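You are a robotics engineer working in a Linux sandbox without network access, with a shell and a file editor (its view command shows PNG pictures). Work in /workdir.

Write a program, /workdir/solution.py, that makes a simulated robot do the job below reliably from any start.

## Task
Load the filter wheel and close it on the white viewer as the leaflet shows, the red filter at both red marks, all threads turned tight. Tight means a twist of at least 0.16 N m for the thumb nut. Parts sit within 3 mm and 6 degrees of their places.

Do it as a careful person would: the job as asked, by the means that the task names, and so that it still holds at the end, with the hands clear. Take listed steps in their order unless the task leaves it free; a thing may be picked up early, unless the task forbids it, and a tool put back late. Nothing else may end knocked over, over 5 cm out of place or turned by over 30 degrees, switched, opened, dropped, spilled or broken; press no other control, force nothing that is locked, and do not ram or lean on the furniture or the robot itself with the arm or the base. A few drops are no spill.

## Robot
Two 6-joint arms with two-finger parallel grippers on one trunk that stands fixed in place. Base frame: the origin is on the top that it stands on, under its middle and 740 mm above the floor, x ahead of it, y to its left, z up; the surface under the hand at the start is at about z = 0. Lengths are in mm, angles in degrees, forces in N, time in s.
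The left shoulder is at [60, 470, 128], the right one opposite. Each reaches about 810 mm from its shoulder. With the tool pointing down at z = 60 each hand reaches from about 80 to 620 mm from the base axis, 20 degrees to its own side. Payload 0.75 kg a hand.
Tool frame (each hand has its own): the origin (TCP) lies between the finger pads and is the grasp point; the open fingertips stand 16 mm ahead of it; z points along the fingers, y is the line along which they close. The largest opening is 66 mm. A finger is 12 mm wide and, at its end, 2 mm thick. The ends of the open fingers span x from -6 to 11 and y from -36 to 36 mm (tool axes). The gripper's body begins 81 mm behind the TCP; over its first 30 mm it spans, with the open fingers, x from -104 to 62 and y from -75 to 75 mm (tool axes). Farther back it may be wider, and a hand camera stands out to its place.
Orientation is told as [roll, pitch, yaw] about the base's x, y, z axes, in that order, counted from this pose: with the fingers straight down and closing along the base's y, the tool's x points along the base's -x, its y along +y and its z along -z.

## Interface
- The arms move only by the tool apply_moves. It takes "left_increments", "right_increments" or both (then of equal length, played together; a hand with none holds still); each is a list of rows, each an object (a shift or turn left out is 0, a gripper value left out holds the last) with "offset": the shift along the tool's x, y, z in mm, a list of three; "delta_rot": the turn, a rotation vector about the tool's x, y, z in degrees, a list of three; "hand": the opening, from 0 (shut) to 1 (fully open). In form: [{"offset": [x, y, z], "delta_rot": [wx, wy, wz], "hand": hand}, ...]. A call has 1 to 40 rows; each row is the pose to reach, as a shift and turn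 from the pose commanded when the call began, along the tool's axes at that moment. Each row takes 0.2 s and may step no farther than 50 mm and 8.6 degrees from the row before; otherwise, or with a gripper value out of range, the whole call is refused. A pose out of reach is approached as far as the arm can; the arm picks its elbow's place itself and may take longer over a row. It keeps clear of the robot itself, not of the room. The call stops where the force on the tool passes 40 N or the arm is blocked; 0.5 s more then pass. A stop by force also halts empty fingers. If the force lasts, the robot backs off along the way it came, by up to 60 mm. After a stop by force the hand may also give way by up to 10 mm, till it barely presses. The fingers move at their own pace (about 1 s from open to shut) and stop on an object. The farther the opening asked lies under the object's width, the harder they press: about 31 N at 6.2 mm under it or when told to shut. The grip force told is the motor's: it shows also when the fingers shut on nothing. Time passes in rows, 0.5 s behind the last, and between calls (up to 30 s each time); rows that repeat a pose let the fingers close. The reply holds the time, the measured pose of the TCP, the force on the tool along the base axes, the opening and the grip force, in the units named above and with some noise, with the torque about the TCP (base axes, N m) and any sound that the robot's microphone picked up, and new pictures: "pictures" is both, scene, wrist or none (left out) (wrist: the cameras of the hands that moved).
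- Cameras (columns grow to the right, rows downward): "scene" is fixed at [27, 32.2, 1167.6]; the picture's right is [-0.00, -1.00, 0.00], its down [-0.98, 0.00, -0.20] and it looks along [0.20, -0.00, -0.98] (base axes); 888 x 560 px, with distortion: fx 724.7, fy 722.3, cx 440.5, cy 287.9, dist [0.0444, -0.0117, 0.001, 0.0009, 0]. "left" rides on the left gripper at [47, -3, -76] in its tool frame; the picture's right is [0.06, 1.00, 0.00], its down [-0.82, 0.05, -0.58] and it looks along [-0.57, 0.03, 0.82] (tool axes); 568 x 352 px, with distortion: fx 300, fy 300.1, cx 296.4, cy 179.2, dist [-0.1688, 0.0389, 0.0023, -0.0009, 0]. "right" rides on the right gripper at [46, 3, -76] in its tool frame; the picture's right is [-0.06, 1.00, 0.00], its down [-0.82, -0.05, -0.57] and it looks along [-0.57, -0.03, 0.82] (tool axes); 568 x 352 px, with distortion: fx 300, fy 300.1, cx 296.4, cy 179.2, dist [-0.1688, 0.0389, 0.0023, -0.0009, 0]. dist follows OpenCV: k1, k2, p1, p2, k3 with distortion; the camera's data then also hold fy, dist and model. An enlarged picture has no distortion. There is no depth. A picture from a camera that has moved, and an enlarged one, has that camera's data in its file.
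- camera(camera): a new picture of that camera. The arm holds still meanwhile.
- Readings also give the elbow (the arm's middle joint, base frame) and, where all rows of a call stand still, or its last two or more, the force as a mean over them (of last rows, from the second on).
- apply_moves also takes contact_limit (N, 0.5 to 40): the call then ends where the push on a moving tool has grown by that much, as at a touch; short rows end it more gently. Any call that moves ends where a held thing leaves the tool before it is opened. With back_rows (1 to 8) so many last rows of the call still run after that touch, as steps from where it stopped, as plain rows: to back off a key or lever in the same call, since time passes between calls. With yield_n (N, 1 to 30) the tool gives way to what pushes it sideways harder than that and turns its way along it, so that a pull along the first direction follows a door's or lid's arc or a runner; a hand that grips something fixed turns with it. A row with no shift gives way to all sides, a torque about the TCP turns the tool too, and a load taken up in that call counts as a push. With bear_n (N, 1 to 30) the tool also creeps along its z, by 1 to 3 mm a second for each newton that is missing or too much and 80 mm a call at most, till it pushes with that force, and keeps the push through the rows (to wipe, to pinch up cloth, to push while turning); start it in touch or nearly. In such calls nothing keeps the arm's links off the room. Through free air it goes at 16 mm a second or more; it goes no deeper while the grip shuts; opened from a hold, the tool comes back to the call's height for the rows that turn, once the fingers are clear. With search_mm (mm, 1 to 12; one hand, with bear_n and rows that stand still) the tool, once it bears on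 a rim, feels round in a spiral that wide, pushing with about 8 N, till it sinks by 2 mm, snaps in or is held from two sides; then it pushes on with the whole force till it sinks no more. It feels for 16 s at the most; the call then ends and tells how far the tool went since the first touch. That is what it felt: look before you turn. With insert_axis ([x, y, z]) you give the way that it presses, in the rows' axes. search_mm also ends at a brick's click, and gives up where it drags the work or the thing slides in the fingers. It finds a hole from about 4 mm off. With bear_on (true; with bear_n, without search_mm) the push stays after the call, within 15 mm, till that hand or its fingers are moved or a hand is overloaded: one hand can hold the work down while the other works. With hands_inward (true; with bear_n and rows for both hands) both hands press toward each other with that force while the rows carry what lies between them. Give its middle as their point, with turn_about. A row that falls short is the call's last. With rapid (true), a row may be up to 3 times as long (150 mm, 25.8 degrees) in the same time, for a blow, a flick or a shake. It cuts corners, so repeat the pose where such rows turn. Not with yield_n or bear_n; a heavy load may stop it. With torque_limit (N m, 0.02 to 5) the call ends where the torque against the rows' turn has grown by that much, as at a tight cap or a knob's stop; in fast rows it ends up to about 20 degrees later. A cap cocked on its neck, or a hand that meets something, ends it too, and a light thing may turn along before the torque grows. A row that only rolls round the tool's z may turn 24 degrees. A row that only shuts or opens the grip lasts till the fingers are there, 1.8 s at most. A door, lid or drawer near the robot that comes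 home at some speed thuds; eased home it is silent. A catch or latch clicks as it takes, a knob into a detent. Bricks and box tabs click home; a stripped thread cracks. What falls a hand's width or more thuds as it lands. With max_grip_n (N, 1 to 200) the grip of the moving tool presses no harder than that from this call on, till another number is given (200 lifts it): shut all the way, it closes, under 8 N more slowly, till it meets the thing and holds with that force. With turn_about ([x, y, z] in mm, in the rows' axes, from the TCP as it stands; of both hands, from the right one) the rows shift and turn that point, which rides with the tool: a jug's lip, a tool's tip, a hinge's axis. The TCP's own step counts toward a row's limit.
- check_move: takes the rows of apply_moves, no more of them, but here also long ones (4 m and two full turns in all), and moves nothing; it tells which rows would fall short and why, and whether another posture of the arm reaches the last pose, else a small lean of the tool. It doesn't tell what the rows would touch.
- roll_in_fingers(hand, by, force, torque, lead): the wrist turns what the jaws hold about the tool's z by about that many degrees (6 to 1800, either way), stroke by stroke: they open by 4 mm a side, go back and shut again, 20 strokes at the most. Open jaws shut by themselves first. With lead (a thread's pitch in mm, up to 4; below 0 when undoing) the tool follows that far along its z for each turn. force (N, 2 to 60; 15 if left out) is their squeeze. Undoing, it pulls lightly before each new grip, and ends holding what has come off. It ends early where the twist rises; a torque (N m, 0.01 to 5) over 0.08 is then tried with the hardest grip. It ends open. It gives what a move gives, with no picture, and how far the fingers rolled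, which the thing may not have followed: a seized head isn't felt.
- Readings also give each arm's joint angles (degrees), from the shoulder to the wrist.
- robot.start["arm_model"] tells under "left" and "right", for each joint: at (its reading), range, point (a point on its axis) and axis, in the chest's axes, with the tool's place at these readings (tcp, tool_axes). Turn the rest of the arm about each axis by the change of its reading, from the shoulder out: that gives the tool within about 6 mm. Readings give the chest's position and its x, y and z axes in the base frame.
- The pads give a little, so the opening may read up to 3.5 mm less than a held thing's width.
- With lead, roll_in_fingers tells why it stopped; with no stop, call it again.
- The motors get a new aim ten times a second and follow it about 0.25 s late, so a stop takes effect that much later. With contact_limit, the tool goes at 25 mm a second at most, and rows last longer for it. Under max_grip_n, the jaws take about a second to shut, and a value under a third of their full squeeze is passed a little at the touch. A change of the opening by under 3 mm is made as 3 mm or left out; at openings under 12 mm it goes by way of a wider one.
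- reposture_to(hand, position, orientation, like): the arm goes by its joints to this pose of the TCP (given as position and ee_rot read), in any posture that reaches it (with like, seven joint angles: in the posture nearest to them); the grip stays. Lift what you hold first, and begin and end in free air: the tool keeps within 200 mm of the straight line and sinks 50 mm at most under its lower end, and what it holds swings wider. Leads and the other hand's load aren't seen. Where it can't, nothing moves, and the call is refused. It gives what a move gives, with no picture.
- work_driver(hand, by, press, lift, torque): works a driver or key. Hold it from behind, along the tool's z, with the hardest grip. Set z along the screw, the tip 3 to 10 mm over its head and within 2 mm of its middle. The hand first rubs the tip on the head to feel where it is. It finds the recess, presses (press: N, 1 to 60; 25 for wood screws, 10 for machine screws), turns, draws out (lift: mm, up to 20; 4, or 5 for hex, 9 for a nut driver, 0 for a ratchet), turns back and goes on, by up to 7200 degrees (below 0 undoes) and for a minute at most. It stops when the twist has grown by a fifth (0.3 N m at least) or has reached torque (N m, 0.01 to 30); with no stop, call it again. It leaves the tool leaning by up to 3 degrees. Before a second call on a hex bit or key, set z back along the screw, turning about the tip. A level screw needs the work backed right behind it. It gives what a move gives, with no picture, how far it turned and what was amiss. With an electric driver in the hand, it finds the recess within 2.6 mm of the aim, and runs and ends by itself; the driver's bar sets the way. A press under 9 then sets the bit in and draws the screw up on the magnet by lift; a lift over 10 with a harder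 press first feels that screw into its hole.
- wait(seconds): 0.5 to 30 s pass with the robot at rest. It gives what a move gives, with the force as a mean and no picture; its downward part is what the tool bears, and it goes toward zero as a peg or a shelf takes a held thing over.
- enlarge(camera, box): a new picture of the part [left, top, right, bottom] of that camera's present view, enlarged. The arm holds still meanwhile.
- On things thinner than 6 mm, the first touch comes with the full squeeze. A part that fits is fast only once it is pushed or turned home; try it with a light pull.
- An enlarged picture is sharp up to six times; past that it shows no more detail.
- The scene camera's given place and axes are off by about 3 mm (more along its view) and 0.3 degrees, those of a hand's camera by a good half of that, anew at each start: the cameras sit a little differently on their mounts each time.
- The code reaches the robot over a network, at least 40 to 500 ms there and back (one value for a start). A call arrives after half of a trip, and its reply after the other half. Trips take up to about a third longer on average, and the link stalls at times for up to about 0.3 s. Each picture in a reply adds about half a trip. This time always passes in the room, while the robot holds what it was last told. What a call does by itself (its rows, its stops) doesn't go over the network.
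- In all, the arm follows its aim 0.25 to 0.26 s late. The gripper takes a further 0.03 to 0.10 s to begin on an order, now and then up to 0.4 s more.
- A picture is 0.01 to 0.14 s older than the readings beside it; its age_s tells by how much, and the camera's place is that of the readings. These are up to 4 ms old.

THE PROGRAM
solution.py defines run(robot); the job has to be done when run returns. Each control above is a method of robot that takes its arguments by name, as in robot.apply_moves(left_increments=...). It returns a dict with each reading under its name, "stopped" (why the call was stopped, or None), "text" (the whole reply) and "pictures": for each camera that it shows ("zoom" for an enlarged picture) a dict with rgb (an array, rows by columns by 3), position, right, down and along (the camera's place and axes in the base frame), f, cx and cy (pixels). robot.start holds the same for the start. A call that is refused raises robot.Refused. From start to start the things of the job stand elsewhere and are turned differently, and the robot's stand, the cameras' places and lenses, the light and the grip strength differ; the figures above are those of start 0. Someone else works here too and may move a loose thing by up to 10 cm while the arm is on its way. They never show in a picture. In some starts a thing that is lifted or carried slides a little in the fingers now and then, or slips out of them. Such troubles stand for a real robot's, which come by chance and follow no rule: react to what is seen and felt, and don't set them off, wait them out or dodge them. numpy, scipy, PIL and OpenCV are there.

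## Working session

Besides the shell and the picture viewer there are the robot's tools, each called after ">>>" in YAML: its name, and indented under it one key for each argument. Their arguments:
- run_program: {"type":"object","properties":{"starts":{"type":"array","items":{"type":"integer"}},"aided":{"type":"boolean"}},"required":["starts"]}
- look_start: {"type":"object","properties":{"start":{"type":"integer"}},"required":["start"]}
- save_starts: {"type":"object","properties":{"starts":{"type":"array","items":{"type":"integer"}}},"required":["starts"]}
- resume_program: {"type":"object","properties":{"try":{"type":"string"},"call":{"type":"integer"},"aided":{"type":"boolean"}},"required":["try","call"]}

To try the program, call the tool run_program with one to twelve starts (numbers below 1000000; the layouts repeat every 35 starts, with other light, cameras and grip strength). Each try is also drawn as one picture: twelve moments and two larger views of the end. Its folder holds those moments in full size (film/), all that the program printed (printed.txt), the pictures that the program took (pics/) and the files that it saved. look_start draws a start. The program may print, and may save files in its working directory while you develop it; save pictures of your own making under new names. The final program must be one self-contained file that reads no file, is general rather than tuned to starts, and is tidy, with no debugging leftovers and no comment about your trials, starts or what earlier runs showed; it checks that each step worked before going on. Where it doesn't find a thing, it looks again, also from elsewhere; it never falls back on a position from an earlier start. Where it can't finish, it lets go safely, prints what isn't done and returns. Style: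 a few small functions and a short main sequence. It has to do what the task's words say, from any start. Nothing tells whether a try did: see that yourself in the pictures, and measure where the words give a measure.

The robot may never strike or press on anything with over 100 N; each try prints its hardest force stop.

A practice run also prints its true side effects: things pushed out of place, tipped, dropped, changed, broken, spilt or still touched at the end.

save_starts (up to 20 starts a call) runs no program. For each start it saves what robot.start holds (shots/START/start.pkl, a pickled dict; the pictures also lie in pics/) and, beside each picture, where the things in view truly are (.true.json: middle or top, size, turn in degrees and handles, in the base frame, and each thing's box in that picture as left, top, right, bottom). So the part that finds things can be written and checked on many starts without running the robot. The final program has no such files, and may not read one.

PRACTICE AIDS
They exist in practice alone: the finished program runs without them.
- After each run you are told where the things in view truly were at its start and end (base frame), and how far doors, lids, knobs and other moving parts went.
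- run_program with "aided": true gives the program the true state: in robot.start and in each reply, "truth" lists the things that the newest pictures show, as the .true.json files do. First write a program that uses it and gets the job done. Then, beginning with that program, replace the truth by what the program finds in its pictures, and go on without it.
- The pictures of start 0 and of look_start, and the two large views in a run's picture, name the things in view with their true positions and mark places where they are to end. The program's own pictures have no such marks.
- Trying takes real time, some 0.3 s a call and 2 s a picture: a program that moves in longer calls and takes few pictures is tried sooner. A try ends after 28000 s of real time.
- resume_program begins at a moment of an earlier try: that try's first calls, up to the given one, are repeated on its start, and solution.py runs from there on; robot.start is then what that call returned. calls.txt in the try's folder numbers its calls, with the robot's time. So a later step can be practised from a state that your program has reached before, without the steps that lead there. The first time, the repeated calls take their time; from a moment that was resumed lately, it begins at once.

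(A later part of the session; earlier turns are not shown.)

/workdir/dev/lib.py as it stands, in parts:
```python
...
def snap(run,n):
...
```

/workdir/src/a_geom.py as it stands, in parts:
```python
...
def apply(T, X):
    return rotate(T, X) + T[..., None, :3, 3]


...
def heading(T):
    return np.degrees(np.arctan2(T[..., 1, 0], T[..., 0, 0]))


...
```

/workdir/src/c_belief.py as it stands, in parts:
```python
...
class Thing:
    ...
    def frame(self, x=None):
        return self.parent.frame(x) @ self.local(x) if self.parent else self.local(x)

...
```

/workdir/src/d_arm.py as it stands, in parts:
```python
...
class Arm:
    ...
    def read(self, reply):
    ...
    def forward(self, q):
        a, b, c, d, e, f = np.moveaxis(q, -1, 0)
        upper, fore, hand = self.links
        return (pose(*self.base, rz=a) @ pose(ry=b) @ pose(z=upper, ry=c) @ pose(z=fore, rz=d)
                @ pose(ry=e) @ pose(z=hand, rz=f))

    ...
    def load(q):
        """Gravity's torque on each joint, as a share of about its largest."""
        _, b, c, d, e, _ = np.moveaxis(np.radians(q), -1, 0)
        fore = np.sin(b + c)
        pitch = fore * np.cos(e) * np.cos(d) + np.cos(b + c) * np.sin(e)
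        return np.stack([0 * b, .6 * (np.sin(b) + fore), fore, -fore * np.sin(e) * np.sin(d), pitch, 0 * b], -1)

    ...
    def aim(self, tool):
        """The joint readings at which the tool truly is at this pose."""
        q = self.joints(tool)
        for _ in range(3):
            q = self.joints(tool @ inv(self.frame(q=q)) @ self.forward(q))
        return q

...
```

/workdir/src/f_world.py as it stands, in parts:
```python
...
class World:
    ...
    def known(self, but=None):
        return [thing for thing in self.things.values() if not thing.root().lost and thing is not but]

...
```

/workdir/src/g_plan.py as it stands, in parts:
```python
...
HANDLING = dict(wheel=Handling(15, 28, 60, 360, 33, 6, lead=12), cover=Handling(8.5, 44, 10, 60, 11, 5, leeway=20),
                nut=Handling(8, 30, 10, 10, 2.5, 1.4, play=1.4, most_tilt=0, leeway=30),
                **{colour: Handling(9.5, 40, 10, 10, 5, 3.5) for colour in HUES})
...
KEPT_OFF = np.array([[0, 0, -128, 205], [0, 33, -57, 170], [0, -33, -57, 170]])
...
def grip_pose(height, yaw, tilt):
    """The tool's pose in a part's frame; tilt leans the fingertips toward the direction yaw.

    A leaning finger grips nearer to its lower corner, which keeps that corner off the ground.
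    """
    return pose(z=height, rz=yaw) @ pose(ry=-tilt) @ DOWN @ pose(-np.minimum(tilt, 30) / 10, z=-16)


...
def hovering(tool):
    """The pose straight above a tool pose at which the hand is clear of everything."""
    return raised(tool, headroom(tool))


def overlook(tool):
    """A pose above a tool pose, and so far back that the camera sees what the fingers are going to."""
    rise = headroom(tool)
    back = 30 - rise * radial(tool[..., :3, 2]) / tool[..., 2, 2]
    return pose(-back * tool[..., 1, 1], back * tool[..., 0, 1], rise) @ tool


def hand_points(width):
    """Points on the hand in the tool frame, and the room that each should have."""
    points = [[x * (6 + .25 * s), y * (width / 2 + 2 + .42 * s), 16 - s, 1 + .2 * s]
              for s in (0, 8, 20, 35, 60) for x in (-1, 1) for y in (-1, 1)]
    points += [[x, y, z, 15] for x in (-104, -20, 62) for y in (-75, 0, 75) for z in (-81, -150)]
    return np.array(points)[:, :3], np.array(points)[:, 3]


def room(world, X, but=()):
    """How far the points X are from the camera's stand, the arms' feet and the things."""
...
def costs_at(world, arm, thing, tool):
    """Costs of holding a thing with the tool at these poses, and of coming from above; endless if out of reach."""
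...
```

```bash
cd /workdir; cat src/g_plan.py src/h_job.py src/z_debug.py; cat dev/brief.sh dev/lib.py dev/sv.py
```

```text
# ------------------------------------------------------------------ planning

@dataclass
class Handling:
    height: float        # of the fingertips over the part's bottom
    width: float         # between the fingers
    grip_step: int       # turn between the ways to grip it
    seat_step: int       # turn between the ways it fits
    entry: float         # height over its seat at which it meets its guide
    home: float          # height over its seat under which it is safely in
    play: float = 3.5    # how far beside its seat it may seem to be when it is in
    lead: float = 0      # length of the guide's thin end, over the entry
    most_tilt: int = 30  # of the hand that sets it in
    leeway: float = 11   # by how much the fingers open to let it go


HANDLING = dict(wheel=Handling(15, 28, 60, 360, 33, 6, lead=12), cover=Handling(8.5, 44, 10, 60, 11, 5, leeway=20),
                nut=Handling(8, 30, 10, 10, 2.5, 1.4, play=1.4, most_tilt=0, leeway=30),
                **{colour: Handling(9.5, 40, 10, 10, 5, 3.5) for colour in HUES})
CARRY = 108          # height of the fingertips, or of a held part's bottom, that clears the viewer's post
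# Points of a hand, and how far the robot keeps them from the foot of its arm.
KEPT_OFF = np.array([[0, 0, -128, 205], [0, 33, -57, 170], [0, -33, -57, 170]])
TOO_COSTLY = 25


@dataclass
class Way:
    cost: float
    arm: Arm
    grip: np.ndarray     # the tool's pose in the part's frame


def grip_pose(height, yaw, tilt):
    """The tool's pose in a part's frame; tilt leans the fingertips toward the direction yaw.

    A leaning finger grips nearer to its lower corner, which keeps that corner off the ground.
    """
    return pose(z=height, rz=yaw) @ pose(ry=-tilt) @ DOWN @ pose(-np.minimum(tilt, 30) / 10, z=-16)


def raised(tool, rise):
    return pose(z=rise) @ tool


def headroom(tool):
    return np.maximum(CARRY + 20 - tool[..., 2, 3], 25)


def hovering(tool):
    """The pose straight above a tool pose at which the hand is clear of everything."""
    return raised(tool, headroom(tool))


def overlook(tool):
    """A pose above a tool pose, and so far back that the camera sees what the fingers are going to."""
    rise = headroom(tool)
    back = 30 - rise * radial(tool[..., :3, 2]) / tool[..., 2, 2]
    return pose(-back * tool[..., 1, 1], back * tool[..., 0, 1], rise) @ tool


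def hand_points(width):
    """Points on the hand in the tool frame, and the room that each should have."""
    points = [[x * (6 + .25 * s), y * (width / 2 + 2 + .42 * s), 16 - s, 1 + .2 * s]
              for s in (0, 8, 20, 35, 60) for x in (-1, 1) for y in (-1, 1)]
    points += [[x, y, z, 15] for x in (-104, -20, 62) for y in (-75, 0, 75) for z in (-81, -150)]
    return np.array(points)[:, :3], np.array(points)[:, 3]


def room(world, X, but=()):
    """How far the points X are from the camera's stand, the arms' feet and the things."""
    def from_block(P, half, radius, top):
        return np.maximum(radial((abs(P[..., :2]) - half).clip(0)) - radius, P[..., 2] - top)

    gaps = [from_block(X, 0, 52, 70), from_block(X, 0, 32, 900)]
    for arm in world.arms:
        gaps += [from_block(X - arm.base, 0, 105, -105), from_block(X - arm.base, 0, 55, 40)]
    for thing in world.known():
        if thing not in but and not thing.held():
            P = apply(inv(thing.frame()), X)
            gaps += [from_block(P, *block) for block in thing.shape.blocks]
            if thing.shape is LEAFLET:
                gaps.append(np.max([.5 * P[..., 2] - .87 * P[..., 0], abs(P[..., 1]) - 210, P[..., 2] - 265], 0) - 8)
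    return np.min(gaps, 0)


def costs_at(world, arm, thing, tool):
    """Costs of holding a thing with the tool at these poses, and of coming from above; endless if out of reach."""
    tools = np.array([tool, hovering(tool), overlook(tool)])
    q = arm.aim(tools)
    points, wanted = hand_points(HANDLING[thing.name].width + 12)
    gap = (room(world, apply(tools, points), but=[thing]) - wanted).min(-1)
    foot = (norm(apply(arm.forward(q), KEPT_OFF[:, :3]) - arm.base * [1, 1, 0], axis=-1) - KEPT_OFF[:, 3]).min(-1)
    spare = (np.minimum(q - LOWEST[arm.side], HIGHEST[arm.side] - q) * [3, 1, 1, 1, 1, 1]).min(-1)
    costs = (2 * np.exp(-gap / 2) + 20 * np.exp(-foot / 6) + 6 * np.exp(-spare / 12)
             + (q[..., 5] / 120) ** 2 + (q[..., 3] / 40) ** 2)
    for balked in arm.balked:
        costs += 15 * np.exp(-(((q - balked) / [10, 10, 15, 25, 15, 30]) ** 2).sum(-1))
    return np.where(spare > 0, costs, np.inf).max(0)


def plan(world, thing, start, seat, most_tilt=45, arms=None):
    """The best way to take a thing from the pose start to the pose seat."""
    how = HANDLING[thing.name]
    yaws, turns = np.arange(0, 36, how.grip_step // 10), np.arange(0, 36, how.seat_step // 10)
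    tilts, ways = np.arange(0, most_tilt + 1, 5)[:, None], []
    grips = grip_pose(how.height, np.arange(36) * 10, tilts)
    for arm in arms or world.arms:
        take, leave = (costs_at(world, arm, thing, frame @ grips) for frame in (start, seat))
        costs = take[:, yaws] + leave[:, (yaws[:, None] + turns) % 36].min(-1) + (tilts / 15) ** 2
        ways.append(Way(costs.min(), arm, grips[:, yaws].reshape(-1, 4, 4)[costs.argmin()]))
    return min(ways, key=lambda way: way.cost)


def best_turn(world, thing, seat):
    """The cost of setting a held thing in a seat, and the turn in it that suits the arm best."""
    turns = pose(rz=np.arange(0, 360, HANDLING[thing.name].seat_step))
    costs = costs_at(world, thing.parent, thing, seat @ turns @ inv(thing.local()))
    return costs.min(), turns[costs.argmin()]


def waystation(world, thing, seat):
    """A free place on the table where a thing can be set down to be gripped anew for its seat."""
    def cost(place):
        there = best_turn(world, thing, place)[0] if thing.held() else plan(world, thing, thing.frame(), place).cost
        return there + min(plan(world, thing, place, seat, HANDLING[thing.name].most_tilt).cost, 1000)

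    spots = np.mgrid[120:480:60, -420:421:60, 0:1].reshape(3, -1).T
    gaps = room(world, spots, but=[thing])
    spots = spots[gaps >= min(thing.shape.radius + 25, gaps.max())]
    turns = (0, 90, -90) if thing.shape is WHEEL else (0,)
    return min((pose(*spot, rz=heading(seat) + turn) for spot in spots for turn in turns), key=cost)


# -------------------------------------------------------------------- moving

TUCKED = np.array([0, -5, 95, 0, 85, 0])
# Hand poses to look round from: bearing from the shoulder toward the middle, distance, height, tilt, turn.
PARKED = (-25, 240, 300, -12, 0)
LOOKOUTS = [(-45, 240, 300, -12, 0), (-10, 200, 200, -25, 0), (55, 240, 300, -12, 0), (35, 200, 200, -25, 0),
            (62, 240, 300, -12, 50), (60, 360, 300, 0, 0), (0, 360, 300, 0, 0), (30, 360, 300, 0, 0)]


class Robot:
    """Moves and looks, keeping the world up to date."""

    def __init__(self, robot):
        self.robot, self.world = robot, World(robot.start)

    def call(self, control, **arguments):
        reply = getattr(self.robot, control)(**arguments)
        for arm in self.world.arms:
            if arm.side + "_position" in reply:
                arm.read(reply)
            if arm.side + "_increments" in arguments and reply["stopped"]:
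                arm.slack = -SAG * arm.load(arm.q)
        return reply

    def move(self, paths, pace=.7, pressing=False, **options):
        """Lead each arm through its list of joint readings."""
        plans = {arm: arm.rows(path, pace) for arm, path in paths.items()}
        count = max(map(len, plans.values()))
        for first in range(0, count, 40):
            increments = {}
            for arm, steps in plans.items():
                steps = [steps[min(i, len(steps) - 1)] for i in range(first, min(first + 40, count))]
                rows = twist(inv(arm.command(arm.q, arm.slack)) @ arm.command(*np.transpose(steps, (1, 0, 2))))
                increments[arm.side + "_increments"] = [
                    dict(offset=row[:3].tolist(), delta_rot=row[3:].tolist(), hand=arm.opening / 66) for row in rows]
            reply = self.call("apply_moves", **increments, **options)
            for arm, steps in plans.items():
                q, arm.slack = steps[min(first + 39, len(steps) - 1)]
                if pressing and not reply["stopped"]:
                    arm.slack = arm.slack + q - arm.q
            if reply["stopped"]:
                raise Trouble("a move was stopped: " + reply["stopped"])

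    def grip(self, arm, opening, force=200):
        arm.opening = opening
        self.call("apply_moves", **{arm.side + "_increments": [dict(hand=opening / 66)] * 2}, max_grip_n=force)

    def roll(self, arm, angle, step=20, **options):
        """Turn the tool about its own axis; two rows at the end let the readings come to rest."""
        angles = [*np.linspace(0, angle, int(abs(angle) / step) + 2)[1:], angle, angle]
        rows = [dict(delta_rot=[0, 0, float(a)]) for a in angles]
        return self.call("apply_moves", **{arm.side + "_increments": rows}, **options)

    def route(self, arm, goal):
        """Joint readings that lead to a tool pose; the arm draws in on its way as far as is needed."""
        points = hand_points(arm.opening)[0]
        for thing in self.world.known():
            if thing.parent is arm:
                points = np.vstack([points, apply(thing.local(), circle(thing.shape.radius, 0, 0, spacing=20)[:, :3])])
        end, routes = arm.aim(goal), []
        for share in (0, .2, .4, .7, 1):
            path = [q + share * (TUCKED - q) * [0, 1, 1, 1, 1, 0] for q in (arm.q, end) if share] + [end]
            along = np.concatenate([np.linspace(a, b, 25) for a, b in zip([arm.q] + path, path)])
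            gaps = room(self.world, apply(arm.frame(q=along), points)).min(-1)
            routes.append((min(gaps.min(), gaps[0] - 3, gaps[-1] - 3, 15) - 2 * share, share, path))
        return max(routes)[2]

    def travel(self, arm, *goals):
        """Go round whatever is in the way to the first tool pose, and straight on to the others."""
        self.move({arm: self.route(arm, goals[0]) + [arm.aim(goal) for goal in goals[1:]]})

    def rise(self, arm, by=None, then=()):
        """Straight up, by default until the hand is clear of everything, and then on to other poses."""
        tool = arm.frame()
        goals = [raised(tool, (by or headroom(tool)) * share / 3) for share in (1, 2, 3)]
        self.move({arm: [arm.aim(goal) for goal in (*goals, *then)]})

    def settle(self, arm, goal, tolerance):
        """Bring the tool to its goal, in as many small moves as friction calls for. True if it gets there."""
        for _ in range(5):
            if (abs(twist(inv(goal) @ arm.frame())) < tolerance).all():
                return True
            self.move({arm: [arm.nudge(goal, np.eye(4))]})
        if (abs(twist(inv(goal) @ arm.frame())) < 2 * np.array(tolerance)).all():
            return True
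        arm.balked.append(arm.aim(goal))
        return False

    def look(self, arm, aim=None, within=300):
        """Take a picture with a hand's camera and fit what it shows. Tells what track() said of each thing."""
        view = self.world.hand_view(arm, self.call("camera", camera=arm.side)["pictures"][arm.side])
        self.world.belief.fade(arm.drift, 1, DRIFT / 4)
        return view, self.world.review(view, within, aim)

    def scene_views(self):
        picture = self.call("camera", camera="scene")["pictures"]["scene"]
        whole = self.world.scene_view(picture)
        yield whole
        eye = inv(whole.camera(self.world.belief.x))
        for x, y in np.mgrid[140:441:300, -400:401:400].reshape(2, -1).T:
            corners = whole.project(apply(eye, [x, y, 0] + np.array([[a, b, 0] for a in (-230, 230) for b in (-280, 280)])))
            corners = (corners - whole.centre + [picture["cx"], picture["cy"]]).clip(0, picture["rgb"].shape[1::-1])
            if np.ptp(corners, axis=0).min() > 40:
                box = np.r_[corners.min(0), corners.max(0)].astype(int).tolist()
                yield self.world.scene_view(self.call("enlarge", camera="scene", box=box)["pictures"]["zoom"])

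    @staticmethod
    def lookout(arm, bearing, distance, height, tilt, turn):
        inward = -np.sign(arm.base[1])
        place = pose(*arm.base[:2], rz=inward * bearing) @ pose(distance, 0, height, rz=inward * turn)
        return place @ pose(ry=-tilt) @ DOWN

    def looks_round(self):
        """Views from all cameras, with the hands at one lookout after the other."""
        for number, spot in enumerate(LOOKOUTS):
            self.move({arm: self.route(arm, self.lookout(arm, *spot)) for arm in self.world.arms})
            for view in self.scene_views() if number % 2 == 0 else ():
                self.world.review(view)
                yield view
            for arm in self.world.arms:
                yield self.look(arm, within=2000)[0]

    def survey(self, *things):
        """Look round until the places of these things are known. True if they are."""
        views = self.looks_round()
        while any(thing and thing.root().lost for thing in things):
            view = next(views, None)
            if view is None:
                return False
            self.world.search(view)
        return True

    def find(self, *things):
        if not self.survey(*things):
            raise Trouble("not found: " + ", ".join(thing.name for thing in self.world.lost()))

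    def make_way(self, busy=None):
        """Swing the idle arms away from the middle."""
        for arm in self.world.arms:
            if arm is not busy and abs(arm.q[0]) > 30:
                self.travel(arm, self.lookout(arm, *PARKED))


# ---- development only
import pickle, time, traceback, os
np.set_printoptions(precision=1, suppress=True, linewidth=200)
_log = open('log.txt', 'w'); _S = dict(t=0, n=0, calls=0, depth=0, w=None)
def L(*a): print(f"{_S['t']:.0f} c{_S['calls']}", ' ' * _S['depth'], *a, file=_log, flush=True)
def _state(w):
    return dict(x=w.belief.x.copy(), P=w.belief.P.copy(), arms=[(a.q, a.width, a.slack, a.opening) for a in w.arms],
                things={n: (None if t.parent is None else getattr(t.parent, 'side', None) or t.parent.name, t.place, {k: v for k, v in vars(t).items() if isinstance(v, (bool, int, float))}) for n, t in w.things.items()})
_call = Robot.call
_moves = []
def call(self, control, **kw):
    _S['w'] = self.world
    r = _call(self, control, **kw); _S['t'] = r.get('time_s', _S['t']); _S['calls'] += 1; _S['r'] = r
    if r.get('truth'): L('TRUTH', ' | '.join(f"{t['name'][:9]} {t['centre']} y{t['yaw']} t{t.get('tilt')}" for t in r['truth'] if np.hypot(*(np.array(t['centre'][:2]) - self.world.things['viewer'].frame()[:2, 3])) < 100))
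    if r.get('stopped'): L('STOPPED', r['stopped'])
    for line in r['text'].split('\n'):
        if control == 'roll_in_fingers' or not any(line.startswith(k) for k in ('time_s', 'left_', 'right_', 'chest', 'left joints', 'right joints', 'picture', 'truth')) and line.strip() and control not in ('camera', 'enlarge'): L('TEXT', line[:260])
    return r
Robot.call = call
_move = Robot.move
def move(self, paths, *a, **kw):
    before = {arm: (arm.q, arm.slack) for arm in paths}
    r = _move(self, paths, *a, **kw)
    for arm, p in paths.items():
        _moves.append((arm.side, *before[arm], p[-1], arm.q, len(p), kw.get('pressing', False), _S['t']))
        if VERBOSE: L('mv', arm.side[0], np.round(p[-1] - before[arm][0], 2).tolist(), 'miss', np.round(arm.q - p[-1], 2).tolist(), 'F', _S['r'][arm.side + '_ft_force'])
    return r
Robot.move = move
_View = View.__init__
def vinit(self, picture, camera, arm=None):
    _View(self, picture, camera, arm); _S['n'] += 1; self.n = _S['n']
    p = dict(picture); p['rgb'] = cv2.imencode('.png', p['rgb'], [cv2.IMWRITE_PNG_COMPRESSION, 1])[1]
    pickle.dump((p, arm and arm.side, _state(_S['w'])), open(f'v{self.n:03d}.pkl', 'wb'))
View.__init__ = vinit
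_match = World.match
def match(self, view, thing, roughly=None):
    r = _match(self, view, thing, roughly)
    if r and roughly is None:
        T = inv(view.camera(self.belief.x)) @ thing.frame(); d = twist(inv(T) @ r.pose)
        near = norm(T[:3, 3]) < 260
        _S.setdefault('m', []).append(f"{thing.name[:3]} {r.share:.2f}/{r.surprise:.0f}/w{r.whole:.2f}/b{r.blur:.0f}" + (f" {d}" if near and (thing.held() or thing.shape.radius > 50 or thing.parent is None) else ''))
    return r
World.match = match
_review = World.review
def review(self, view, *a):
    _S['m'] = []; r = _review(self, view, *a); L(f'v{view.n}', ' | '.join(_S['m'])); return r
World.review = review
_doubt = World.doubt
def doubt(self, arm): L('DOUBT', arm.side); _doubt(self, arm)
World.doubt = doubt
_circling = circling
def circling(arm, thing, seat, radius): L('circle', thing.name, radius); return _circling(arm, thing, seat, radius)
_seek = World.seek
def seek(self, view, thing):
    _seek(self, view, thing)
    if not thing.lost: L(f'v{view.n} found', thing.name, thing.frame()[:3, 3], round(float(heading(thing.frame()))))
World.seek = seek
_settle = Robot.settle
def settle(self, arm, goal, *a, **kw):
    c = _S['calls']; r = _settle(self, arm, goal, *a, **kw); L('settle', _S['calls'] - c, twist(inv(goal) @ arm.frame())); return r
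Robot.settle = settle
_roll = Robot.roll
def roll_(self, arm, angle, *a, **kw):
    f = arm.q[5]; r = _roll(self, arm, angle, *a, **kw); L('roll', round(float(angle), 1), 'got', round(float(arm.q[5] - f), 1), 'Mz', r[arm.side + '_torque'][2], 'w', arm.width, r[arm.side + '_grip_force'], 'nutz', round(float(_S['w'].things['nut'].local()[2, 3]), 1)); return r
Robot.roll = roll_
_misfit = misfit
def misfit(thing, seat):
    r = _misfit(thing, seat); L('misfit', thing.name, np.array(r), twist(inv(seat) @ thing.frame())); return r
def _wrap(name):
    f = globals()[name]
    def g(*a, **kw):
        L('>', name, *[getattr(x, 'name', None) or x.side for x in a if isinstance(x, (Thing, Arm))]); _S['depth'] += 1
        try: r = f(*a, **kw)
        except Trouble as e: L('TROUBLE', e); raise
        finally: _S['depth'] -= 1
        if name == 'clasp': L('width', a[1].width, 'q', a[1].q)
        if name == 'line_up': L('<', 'line_up False' if r is None else twist(inv(a[2].frame() @ a[3]) @ a[1].parent.frame(q=r) @ a[1].local()), 'over', round(float((inv(a[2].frame() @ a[3]) @ a[1].frame())[2, 3]), 1))
        elif isinstance(r, (bool, float, np.floating, np.bool_)): L('<', name, r)
        if name in ('install', 'turn_to_mark'): T = _S['w'].things; L('wheelyaw', round(float(wrap(heading(inv(T['viewer'].frame()) @ _S['w'].face(T['wheel']).frame()), 60)), 1))
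        return r
    globals()[name] = g
for _n in 'install sight line_up approach clasp pick_up lower let_go carry release seated put_aside screw_on tighten turn_to_mark recover waystation'.split():
    if _n in globals(): _wrap(_n)
_run = run
def run(robot):
    try: _run(robot)
    except Exception: L(traceback.format_exc()); print(traceback.format_exc()[-300:])
    pickle.dump((_moves, {k: v for k, v in robot.start.items() if k != 'pictures'}, _state(_S['w'])), open('end.pkl', 'wb'))
VERBOSE = True
#!/bin/bash
# usage: brief.sh runprefix
for d in runs/$1*; do echo "== $d"; awk '/> install/{f=1} f' $d/log.txt | grep -E "found|DOUBT|circle [a-z]+ [234]|TROUBLE|STOPPED.*(force|left the|blocked)|recover|(lower|approach|sight|release|line_up|screw_on) False|out of reach|waystation|Traceback|thud|crack" | sed -E 's/ +/ /g' | cut -c1-${2:-70} | head -${3:-14} | paste -sd'|' ; grep wheelyaw $d/log.txt | awk '{print $4}' | paste -sd' '; done
import glob,pickle,time,json,sys
exec(''.join(open(f).read() for f in sorted(glob.glob('/workdir/src/[a-y]_*.py'))))
np.set_printoptions(precision=2,suppress=True,linewidth=170)
ST=[0,1,3,4,8,9,10,14,19,21,29,32]
NAMES=dict(leaflet='leaflet',viewer='filter viewer',wheel='filter wheel',cover='wheel cover',nut='thumb nut',**{c:c+' filter' for c in HUES})
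def truepose(name,t):
    t=t[NAMES[name]]
    if name=='leaflet': return pose(*t['centre'][:2],rz=t['yaw']+90)@pose(-96.5)
    return pose(*t['centre'][:2],rz=t['yaw']-90)
def tile(ims,n):
    h=max(i.shape[0] for i in ims); w=max(i.shape[1] for i in ims)
    ims=[np.pad(i,((0,h-i.shape[0]),(0,w-i.shape[1]),(0,0))) for i in ims]
    while len(ims)%n: ims.append(ims[0]*0)
    return np.vstack([np.hstack(ims[i:i+n]) for i in range(0,len(ims),n)])
def draw(w,view,z=1,names=None,gain=1):
    im=cv2.resize((255*(view.rgb/255)**(1/gain)).astype(np.uint8),None,fx=z,fy=z,interpolation=cv2.INTER_CUBIC); eye=inv(view.camera(w.belief.x))
    sol=[(eye@t.frame(),t.shape) for t in w.known()]
    cs,_=cv2.findContours(cv2.resize(view.free.astype(np.uint8),None,fx=z,fy=z,interpolation=0),cv2.RETR_LIST,cv2.CHAIN_APPROX_SIMPLE); cv2.drawContours(im,cs,-1,(0,120,255),1)
    for t in w.known():
        if names and t.name not in names: continue
        T=eye@t.frame(); E=view.visible(T,t.edges,sol)
        if not len(E): continue
        u=view.outline(T,E)[0]; p,n,f=view.trace(t.shape,E,T,1.5); g=f&(abs(((p-u)*n).sum(1))<1)
        for a,b in zip(u,g): cv2.circle(im,tuple((((a+.5)*z-.5)*16).astype(int)),16,(0,255,0) if b else (255,0,255),-1,shift=4)
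    return im
def save(name,im): cv2.imwrite('/workdir/tmp/'+name+'.png',im[:,:,::-1])
_START=None
def snap(run,n):
    global _START
    p,side,st=pickle.load(open(f'/workdir/runs/{run}/v{n:03d}.pkl','rb')); p['rgb']=cv2.imdecode(p['rgb'],1)
    if _START is None: _START=pickle.load(open('/workdir/shots/0/start.pkl','rb'))
    w=World(_START); w.belief.x,w.belief.P=st['x'],st['P']; A={a.side:a for a in w.arms}
    for a,(q,wd,sl,op) in zip(w.arms,st['arms']): a.q,a.width,a.slack,a.opening=q,wd,sl,op
    for k,(par,pl,attrs) in st['things'].items(): t=w.things[k]; t.parent=None if par is None else A.get(par) or w.things[par]; t.place=pl; vars(t).update(attrs)
    return w,(w.hand_view(A[side],p) if side else w.scene_view(p))
exec(open('/workdir/dev/lib.py').read())
# usage: sv.py zoom cols run:n[:x0,y0,x1,y1] ...
z=float(sys.argv[1]); ims=[]
for a in sys.argv[3:]:
    a=a.split(':'); w,v=snap(a[0],int(a[1])); r=w.review(v); im=draw(w,v,z,gain=1.3)
    x0,y0,x1,y1=[int(float(t)*z) for t in (a[2].split(',') if len(a)>2 else (100,30,560,400))]
    ims.append(im[y0:y1,x0:x1])
save('a',tile(ims,int(sys.argv[2])))
```

```bash
cd /workdir; awk '$1>=170' runs/026_start74/log.txt | grep -v " mv " | cut -c1-190 | head -70
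```

```text
172 c89   < [-0.7  0.5  5.1 -0.2 -0.9 -0.3] over 19.6
172 c89   > lower blue wheel
173 c91    v30 blu 0.88/4/w0.72/b1 [-0.1  0.1  0.2  0.8  1.3 -0. ] | whe 0.75/4/w0.17/b4 [ 0.  -0.5  0.4 -0.5 -0.4 -0.3] | whe 0.75/4/w0.17/b17 [-0.  -0.5  0.3 -0.5 -0.5 -0.4] | gre 1.00/2/w
173 c91    misfit blue [1.4 2.8] [-1.4  0.3  2.5  0.4  0.5 -0.1]
173 c91   < lower True
173 c91   > release blue wheel
173 c91    > let_go left blue
180 c95    v31 blu 0.89/1/w0.64/b4 | whe 0.92/1/w0.42/b2 [-0.5  0.1  0.2  0.1  0.2  0.2] | vie 0.71/3/w0.19/b1 [ 0.3  0.  -0.4 -0.2 -0.1  0.3]
180 c95   < release True
180 c95   > seated blue wheel
180 c95    misfit blue [ 0.5 -0.1] [  0.2  -0.4  -0.2   0.4   0.4 170. ]
180 c95   < seated True
180 c95  wheelyaw -0.4
180 c95  > install yellow wheel
180 c95   > seated yellow wheel
180 c95   < seated False
180 c95   > waystation yellow
180 c95   > sight left yellow
196 c97    v32 yel 0.98/0/w0.97/b2 | whe 0.72/0/w0.07/b3 [ 0.   0.2  0.2  0.1 -0.   0. ] | whe 0.88/0/w0.09/b8 [ 0.1  0.2  0.2  0.  -0.  -2.7] | vie 0.94/2/w0.14/b1 [-0.4  0.2  0.3  0.3  0.2
196 c97   < sight True
196 c97   > sight left yellow
199 c99    v33 yel 1.00/2/w1.00/b1 | whe 0.73/4/w0.08/b1 [ 0.4 -0.3  0.4  0.  -0.2 -0. ] | whe 0.87/0/w0.09/b8 [ 0.9  0.2  0.1  0.1 -0.  -2.7] | vie 0.90/1/w0.13/b1 [0.  0.2 0.2 0.1 0.1 0. ]
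199 c99   < sight True
199 c99   > sight left yellow
202 c101    v34 yel 0.95/0/w0.95/b1 | whe 0.75/0/w0.13/b1 [ 0.3 -0.1 -0.2  0.  -0.1 -0.1] | whe 0.90/1/w0.15/b7 [-0.  -0.8  0.2 -0.  -0.  -3.7] | vie 0.74/1/w0.12/b1
202 c101   < sight True
202 c101   > sight left yellow
206 c103    v35 yel 1.00/0/w1.00/b1 | whe 0.72/0/w0.08/b1 [ 0.3 -0.2  0.1 -0.  -0.  -0. ] | whe 0.89/0/w0.10/b8 [ 0.4 -0.1  0.  -0.  -0.  -2.7] | vie 0.94/0/w0.14/b1 [-0.1  0.1  0.1  0.1  0.
206 c103   < sight True
206 c103   > sight left yellow
209 c105    v36 yel 1.00/0/w1.00/b1 | whe 0.71/0/w0.12/b1 [-0.  -0.   0.2  0.1 -0.1 -0. ] | whe 0.90/0/w0.15/b7 [-0.   0.   0.2  0.1 -0.  -3.4] | vie 0.71/1/w0.12/b0
209 c105   < sight True
209 c105   > sight left yellow
212 c107    v37 yel 1.00/0/w0.98/b1 | whe 0.70/1/w0.08/b1 [ 0.3 -0.1  0.2 -0.  -0.1 -0. ] | whe 0.87/0/w0.10/b8 [ 0.6  0.2  0.  -0.  -0.  -2.6] | vie 0.94/0/w0.14/b1 [-0.   0.1  0.1  0.1  0.
212 c107   < sight True
212 c107   > recover yellow
212 c107   > seated yellow wheel
212 c107   < seated False
212 c107   > waystation yellow
212 c107   > sight left yellow
226 c109    v38 yel 1.00/0/w0.98/b1 | whe 0.71/0/w0.12/b1 [ 0.4  0.  -0.1 -0.  -0.1 -0. ] | whe 0.90/0/w0.15/b7 [ 0.3 -0.2  0.  -0.  -0.  -3.3] | vie 0.74/0/w0.12/b0
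226 c109   < sight True
226 c109   > sight left yellow
229 c111    v39 yel 1.00/1/w1.00/b1 | whe 0.76/0/w0.08/b1 [ 0.   0.1 -0.1 -0.1 -0.  -0. ] | whe 0.92/0/w0.10/b7 [-0.   0.  -0.1 -0.1  0.  -2.8] | vie 0.91/0/w0.13/b1 [-0.   0.   0.   0.   0.
229 c111   < sight True
229 c111   > sight left yellow
232 c113    v40 yel 1.00/0/w1.00/b1 | whe 0.76/0/w0.12/b1 [-0.   0.1  0.2 -0.  -0.1 -0.1] | whe 0.91/1/w0.15/b7 [ 0.   0.1  0.2 -0.  -0.  -3.5] | vie 0.72/0/w0.12/b0
232 c113   < sight True
232 c113   > sight left yellow
235 c115    v41 yel 1.00/0/w1.00/b1 | whe 0.74/1/w0.12/b1 [ 0.3 -0.2 -0.2  0.  -0.1 -0.1] | whe 0.92/0/w0.15/b6 [ 0.2 -0.6  0.  -0.1 -0.  -3.2] | vie 0.70/0/w0.12/b0
235 c115   < sight True
235 c115   > sight left yellow
238 c117    v42 yel 1.00/0/w1.00/b1 | whe 0.71/0/w0.08/b1 [ 0.1 -0.1 -0.1 -0.1 -0.   0. ] | whe 0.87/0/w0.09/b8 [-0.  -0.2 -0.  -0.1 -0.  -2.3] | vie 0.95/0/w0.14/b1 [-0.1 -0.   0.1 -0.1  0.
238 c117   < sight True
238 c117   > sight left yellow
242 c119    v43 yel 1.00/0/w1.00/b1 | whe 0.71/0/w0.12/b1 [ 0.2  0.1  0.2  0.  -0.1 -0. ] | whe 0.94/0/w0.16/b7 [ 0.3  0.2  0.2  0.  -0.  -3.2] | vie 0.72/0/w0.12/b0
242 c119   < sight True
242 c119   > recover yellow
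242 c119   > seated yellow wheel
242 c119   < seated False
242 c119   > waystation yellow
242 c119   > sight left yellow
255 c121    v44 yel 1.00/0/w1.00/b1 | whe 0.77/2/w0.13/b1 [ 0.4 -0.1  0.   0.  -0.1 -0. ] | whe 0.90/1/w0.16/b6 [ 0.3 -0.4  0.2 -0.  -0.1 -3.4] | vie 0.74/0/w0.12/b0
255 c121   < sight True
255 c121   > sight left yellow
257 c123    v45 yel 1.00/0/w0.97/b1 | whe 0.69/0/w0.12/b1 [-0.1  0.   0.1 -0.  -0.  -0. ] | whe 0.94/0/w0.16/b6 [-0.1  0.1  0.1 -0.  -0.  -3.2] | vie 0.72/0/w0.12/b0
257 c123   < sight True
257 c123   > sight left yellow
260 c125    v46 yel 1.00/0/w1.00/b1 | whe 0.72/1/w0.12/b1 [-0.2  0.1 -0.  -0.1 -0.1  0. ] | whe 0.93/0/w0.16/b6 [-0.4 -0.   0.1 -0.  -0.1 -3.3] | vie 0.73/0/w0.12/b0
260 c125   < sight True
```

```bash
cd /workdir; cat > dev/an30.py <<'EOF'
exec(open('/workdir/dev/lib.py').read())
run,n,name=sys.argv[1],int(sys.argv[2]),sys.argv[3]
w,v=snap(run,n)
for t in w.known(): print(t.name, t.frame()[:3,3], round(float(heading(t.frame()))))
th=w.things[name]; how=HANDLING[name]
tilts=np.arange(0,46,5)[:,None]
grips=grip_pose(how.height,np.arange(36)*10,tilts)
for arm in w.arms:
    c=costs_at(w,arm,th,th.frame()@grips)
    i=np.unravel_index(c.argmin(),c.shape); print(arm.side,c.min(),'tilt',i[0]*5,'yaw',i[1]*10, c.min(1))
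    tool=th.frame()@grips[i]
    tools=np.array([tool,hovering(tool),overlook(tool)])
    q=arm.aim(tools); print(q)
    points,wanted=hand_points(how.width+12)
    g=(room(w,apply(tools,points),but=[th])-wanted); print('gap',g.min(-1),points[g.argmin(-1)], apply(tools,points)[np.arange(3),g.argmin(-1)])
    print('foot',(norm(apply(arm.forward(q),KEPT_OFF[:,:3])-arm.base*[1,1,0],axis=-1)-KEPT_OFF[:,3]).min(-1))
EOF
python3 dev/an30.py 026_start74 33 yellow; ls runs/026_start74 | head -30; awk '$1<170' runs/026_start74/log.txt | grep -E "found|False|TROUBLE" | cut -c1-150
```

```text
leaflet [458.82  -5.52  -0.01] 0
viewer [202.37  39.13  -0.09] -179
wheel [202.57  39.44  42.38] -180
cover [ 351.55 -220.67    0.03] 1
red [  34.17 -290.51   -0.  ] 4
orange [ 385.97 -430.22   -0.  ] 5
yellow [  9.63 135.52   0.06] 0
green [ 227.01 -192.02    0.  ] -11
blue [228.86  -5.43  45.39] 110
purple [ 229.82 -294.24   -0.  ] 5
nut [424.49  44.37  -0.  ] -3
left 3623.3729319167937 tilt 45 yaw 190 [    inf     inf     inf     inf     inf     inf     inf     inf     inf 3623.37]
[[-72.63  26.71 115.12 -52.93  58.82 135.59]
 [-72.63  12.55 108.92 -45.9   71.92 118.37]
 [-51.14  19.67  99.49 -37.09  86.23 130.59]]
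gap [-15.    15.49  58.63] [[  62.    75.   -81. ]
 [-104.    75.   -81. ]
 [  21.    53.2  -44. ]] [[131.44  81.17  36.45]
 [ 15.87  60.43 258.81]
 [206.14 116.71 144.27]]
foot [129.4  166.88 170.39]
right inf tilt 0 yaw 0 [inf inf inf inf inf inf inf inf inf inf]
[[ 94.77  80.89   0.    -0.01  99.1   94.6 ]
 [ 94.77  71.8    0.    -0.01 108.2   94.6 ]
 [ 97.58  71.88   0.    -0.01 108.11  97.41]]
gap [18.02 20.5  13.47] [[  21.   -53.2  -44. ]
 [ -20.   -75.  -150. ]
 [ -20.   -75.  -150. ]] [[-11.23  82.25  69.55]
 [ 29.81  60.56 278.  ]
 [ -0.21  60.47 278.  ]]
foot [401.23 400.11 400.29]
calls.txt
end.pkl
film
film.png
log.txt
pics
printed.txt
solution.py
v001.pkl
v002.pkl
v003.pkl
v004.pkl
v005.pkl
v006.pkl
v007.pkl
v008.pkl
v009.pkl
v010.pkl
v011.pkl
v012.pkl
v013.pkl
v014.pkl
v015.pkl
v016.pkl
v017.pkl
v018.pkl
v019.pkl
v020.pkl
v021.pkl
v022.pkl
7 c2  v1 found leaflet [461.   -5.3  -0. ] 0
7 c2  v1 found viewer [281.5  20.4  -0. ] -178
7 c2  v1 found wheel [327.2 219.1   0. ] 3
7 c2  v1 found cover [ 354.4 -219.9    0. ] 1
7 c2  v1 found red [  37.2 -289.9   -0. ] 2
7 c2  v1 found orange [ 388.5 -429.4   -0. ] 6
7 c2  v1 found yellow [ 13.4 135.8   0. ] 2
7 c2  v1 found green [ 230.3 -191.5   -0. ] -12
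7 c2  v1 found blue [ 96.8 294.1   0. ] 6
7 c2  v1 found purple [ 233.3 -294.3   -0. ] 7
7 c2  v1 found nut [428.1  44.   -0. ] -3
7 c2   < seated False
29 c5   < sight False
37 c7   v3 found viewer [205.3  39.   -0. ] -179
90 c29   < line_up False over 48.0
130 c62   < seated False
```

View /workdir/runs/026_start74/film.png

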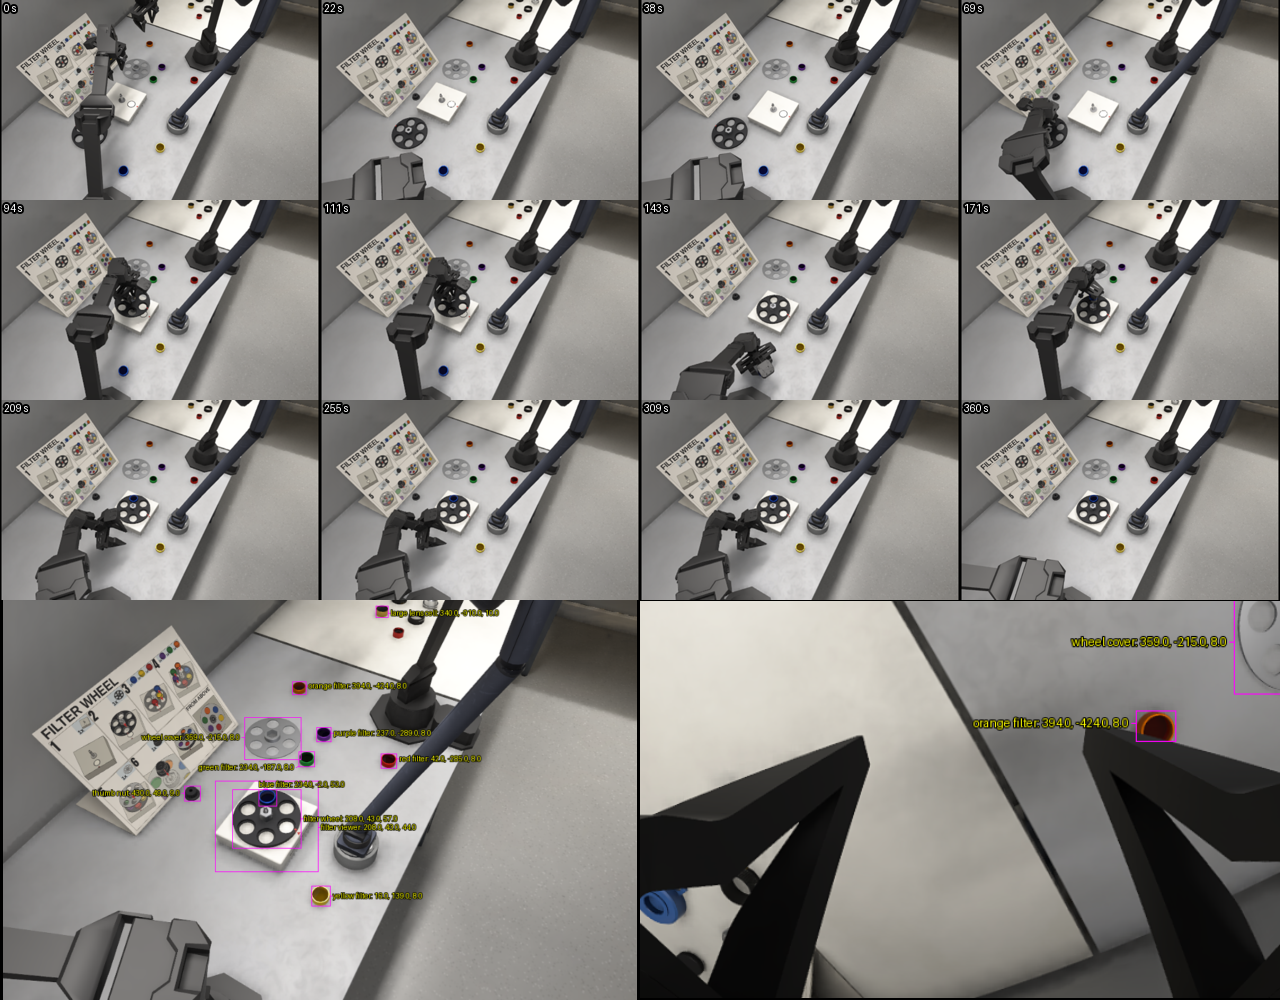

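```bash
cd /workdir; ls runs/026_start74/film; python3 - <<'EOF'
import cv2,glob,numpy as np
f=sorted(glob.glob('/workdir/runs/026_start74/film/*.png'))
print([cv2.imread(x).shape for x in f][:3])
ims=[cv2.imread(f[i]) for i in (3,6,8,9)]
h,w=ims[0].shape[:2]
out=[]
for im in ims:
    c=im[int(h*.38):,:int(w*.62)]
    c=(255*(c/255)**.6).astype(np.uint8)
    out.append(cv2.resize(c,(640,int(640*c.shape[0]/c.shape[1])),interpolation=cv2.INTER_CUBIC))
cv2.imwrite('/workdir/tmp/a.png',np.vstack([np.hstack(out[:2]),np.hstack(out[2:])]))
import pickle
s=pickle.load(open('/workdir/shots/0/start.pkl','rb'))
print(s['arm_model']['left'])
EOF
```

```text
00_0s.png
01_22s.png
02_38s.png
03_69s.png
04_94s.png
05_111s.png
06_143s.png
07_171s.png
08_209s.png
09_255s.png
10_309s.png
11_360s.png
[(400, 640, 3), (400, 640, 3), (400, 640, 3)]
{'at': [55.0, 36.81, 0.0, 31.31, 0.04, 112.74, 54.72], 'range': [[-175.0, 175.0], [-104.0, 70.0], [0.0, 0.0], [2.0, 178.0], [-175.0, 175.0], [-105.0, 126.0], [-175.0, 175.0]], 'point': [[60.0, 470.0, -48.0], [60.0, 470.0, 0.0], [60.0, 470.0, 0.0], [190.4, 283.7, 204.5], [296.9, 131.6, 279.0], [350.1, 55.6, 316.3], [349.2, 56.9, 211.6]], 'axis': [[0.0, 0.0, -1.0], [0.8192, 0.5735, 0.0], [0.0, 0.0, 0.0], [0.8192, 0.5735, 0.0], [-0.5322, 0.7602, -0.3726], [0.8193, 0.5733, -0.0006], [0.0091, -0.0119, 0.9999]], 'slides': [False, False, False, False, False, False, False], 'tcp': [348.4, 58.0, 116.6], 'tool_axes': [[-1.0, 0.0044, 0.0084], [0.0045, 0.9999, 0.0119], [-0.0083, 0.0119, -0.9999]]}
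```

View /workdir/tmp/a.png

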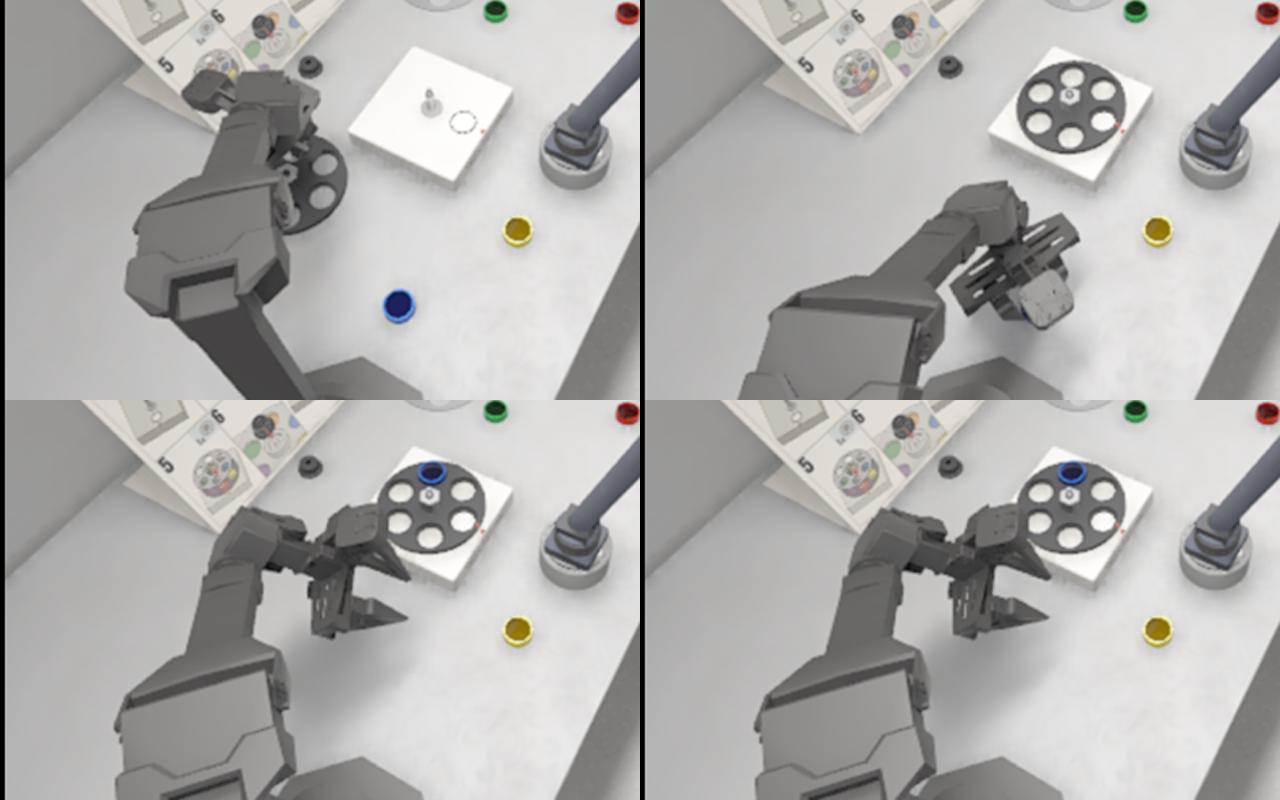

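```bash
cd /workdir; ls dev wip runs | tr '\n' ' ' | cut -c1-3500; echo; grep -n "LOWEST =" wip/*.py | cut -c1-160; grep -l check_move dev/* wip/* runs/*/solution.py | head
```

```text
dev: an1.py an10.py an11.py an12.py an13.py an14.py an15.py an16.py an17.py an18.py an19.py an2.py an20.py an21.py an22.py an3.py an30.py an4.py an5.py an6.py an7.py an8.py an9.py base.py brief.sh common.py geom.py geom2.py k1.py kin0.py lib.py mkres.py sub.py sv.py sv2.py t1.py t2.py t3.py t4.py t5.py t6.py t7.py v1.py v2.py v3.py v4.py vis0.py  runs: 003_start2 004_start2 005_start0 005_start29 005_start4 006_start0 007_start0 008_start1 008_start14 008_start21 008_start5 009_start0 009_start1 009_start10 009_start14 009_start19 009_start21 009_start29 009_start3 009_start32 009_start4 009_start8 009_start9 010_start0 010_start14 010_start3 011_start3 012_start0 013_start0 014_start0 015_start0 015_start14 015_start3 015_start4 016_start0 017_start0 018_start0 019_start0 019_start14 019_start3 019_start4 020_start36 020_start40 020_start41 020_start42 020_start43 020_start44 020_start45 020_start46 021_start46 021_start47 021_start48 021_start50 021_start51 021_start52 021_start53 021_start54 021_start55 021_start56 022_start53 023_start53 024_start57 024_start58 024_start59 024_start60 024_start61 024_start62 024_start63 024_start64 024_start82 024_start83 024_start85 024_start88 025_start0 026_start65 026_start66 026_start67 026_start68 026_start69 026_start70 026_start71 026_start72 026_start74 026_start75 026_start78 026_start92  wip: g_plan.py sol_010.py sol_024.py sol_026.py 

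wip/sol_010.py:245:LOWEST = np.array([-165, -85, 20, -150, -95, -168])
wip/sol_024.py:269:LOWEST = dict(left=[-74, -85, 20, -150, -95, -168], right=[-60, -85, 20, -150, -95, -168])
wip/sol_026.py:269:LOWEST = dict(left=[-74, -85, 20, -150, -95, -168], right=[-60, -85, 20, -150, -95, -168])
runs/011_start3/solution.py
runs/012_start0/solution.py
runs/014_start0/solution.py
runs/025_start0/solution.py
```

```bash
cd /workdir; for r in 011_start3 012_start0 014_start0; do echo "== $r"; awk '/def probe/{f=1} f' runs/$r/solution.py | head -32 | cut -c1-200; head -c 2500 runs/$r/printed.txt; done
```

```text
== 011_start3
    def probe(tag,Ts):
        Ts=np.concatenate([raised(Ts[0],max(200-Ts[0][2,3],0))[None],Ts])
        rows=twist(inv(arm.command(arm.q,arm.slack))@Ts)
        try: t=robot.check_move(right_increments=[dict(offset=r[:3].tolist(),delta_rot=r[3:].tolist()) for r in rows])['text']
        except robot.Refused as e: t='REF '+str(e)
        out.append((tag,Ts,t))
    r=np.arange(300,110,-5)
    for b in (-40,0,45,90):
        for z in (23,124):
            for psi in (0,45,90,135,-45,-90,-135):
                for tilt in (0,15):
                    probe(('own',b,z,psi,tilt),pose(*arm.base[:2],rz=b)@pose(r,0,z,rz=psi)@pose(ry=-tilt)@DOWN)
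    for az in (-110,-80,-50,-20):
        for z in (23,124,300):
            for psi in (0,45,90,135,-45,-90,-135):
                probe(('pole',az,z,psi,0),pose(rz=az)@pose(r-60,0,z,rz=psi+90-az)@DOWN)
    for rr in (200,240,300):
        for z in (220,300):
            probe(('sweep',rr,z,0,-12),R.lookout(arm,np.arange(0,150,4),rr,z,-12))
    pickle.dump(out,open('probe.pkl','wb'))
== 012_start0
    def probe(tag,Ts):
        Ts=np.concatenate([raised(Ts[0],max(200-Ts[0][2,3],0))[None],Ts])
        rows=twist(inv(arm.command(arm.q,arm.slack))@Ts)
        try: t=robot.check_move(**{arm.side+'_increments':[dict(offset=r[:3].tolist(),delta_rot=r[3:].tolist()) for r in rows]})['text']
        except robot.Refused as e: t='REF '+str(e)
        m=re.search(r'row (\d+): ([^;]*)',t); sh=re.search(r'row ([\d, ]+)',t)
        out.append(f"{arm.side} {tag} "+(f"{m[2][-22:]} {arm.joints(Ts[int(m[1])-1]).round().tolist()} {Ts[int(m[1])-1][:3,3].round().tolist()} n={sh[1].count(',')+1} {t[-50:]}" if m else t[:30]))
    for arm in R.world.arms:
        s=-np.sign(arm.base[1])
        for rr,z,psi,tilt in ((180,150,0,0),(250,23,0,0),(250,23,90,20),(250,23,-90,20),(250,350,0,0),(450,100,0,0),(560,100,0,15)):
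            probe((rr,z,psi,tilt),pose(*arm.base[:2],rz=s*np.arange(50,125,2))@pose(rr,0,z,rz=s*psi)@pose(ry=-tilt)@DOWN)
        probe('out',R.lookout(arm,-np.arange(0,150,4),250,200,0))
    open('probe.txt','w').write('\n'.join(out))
== 014_start0
```

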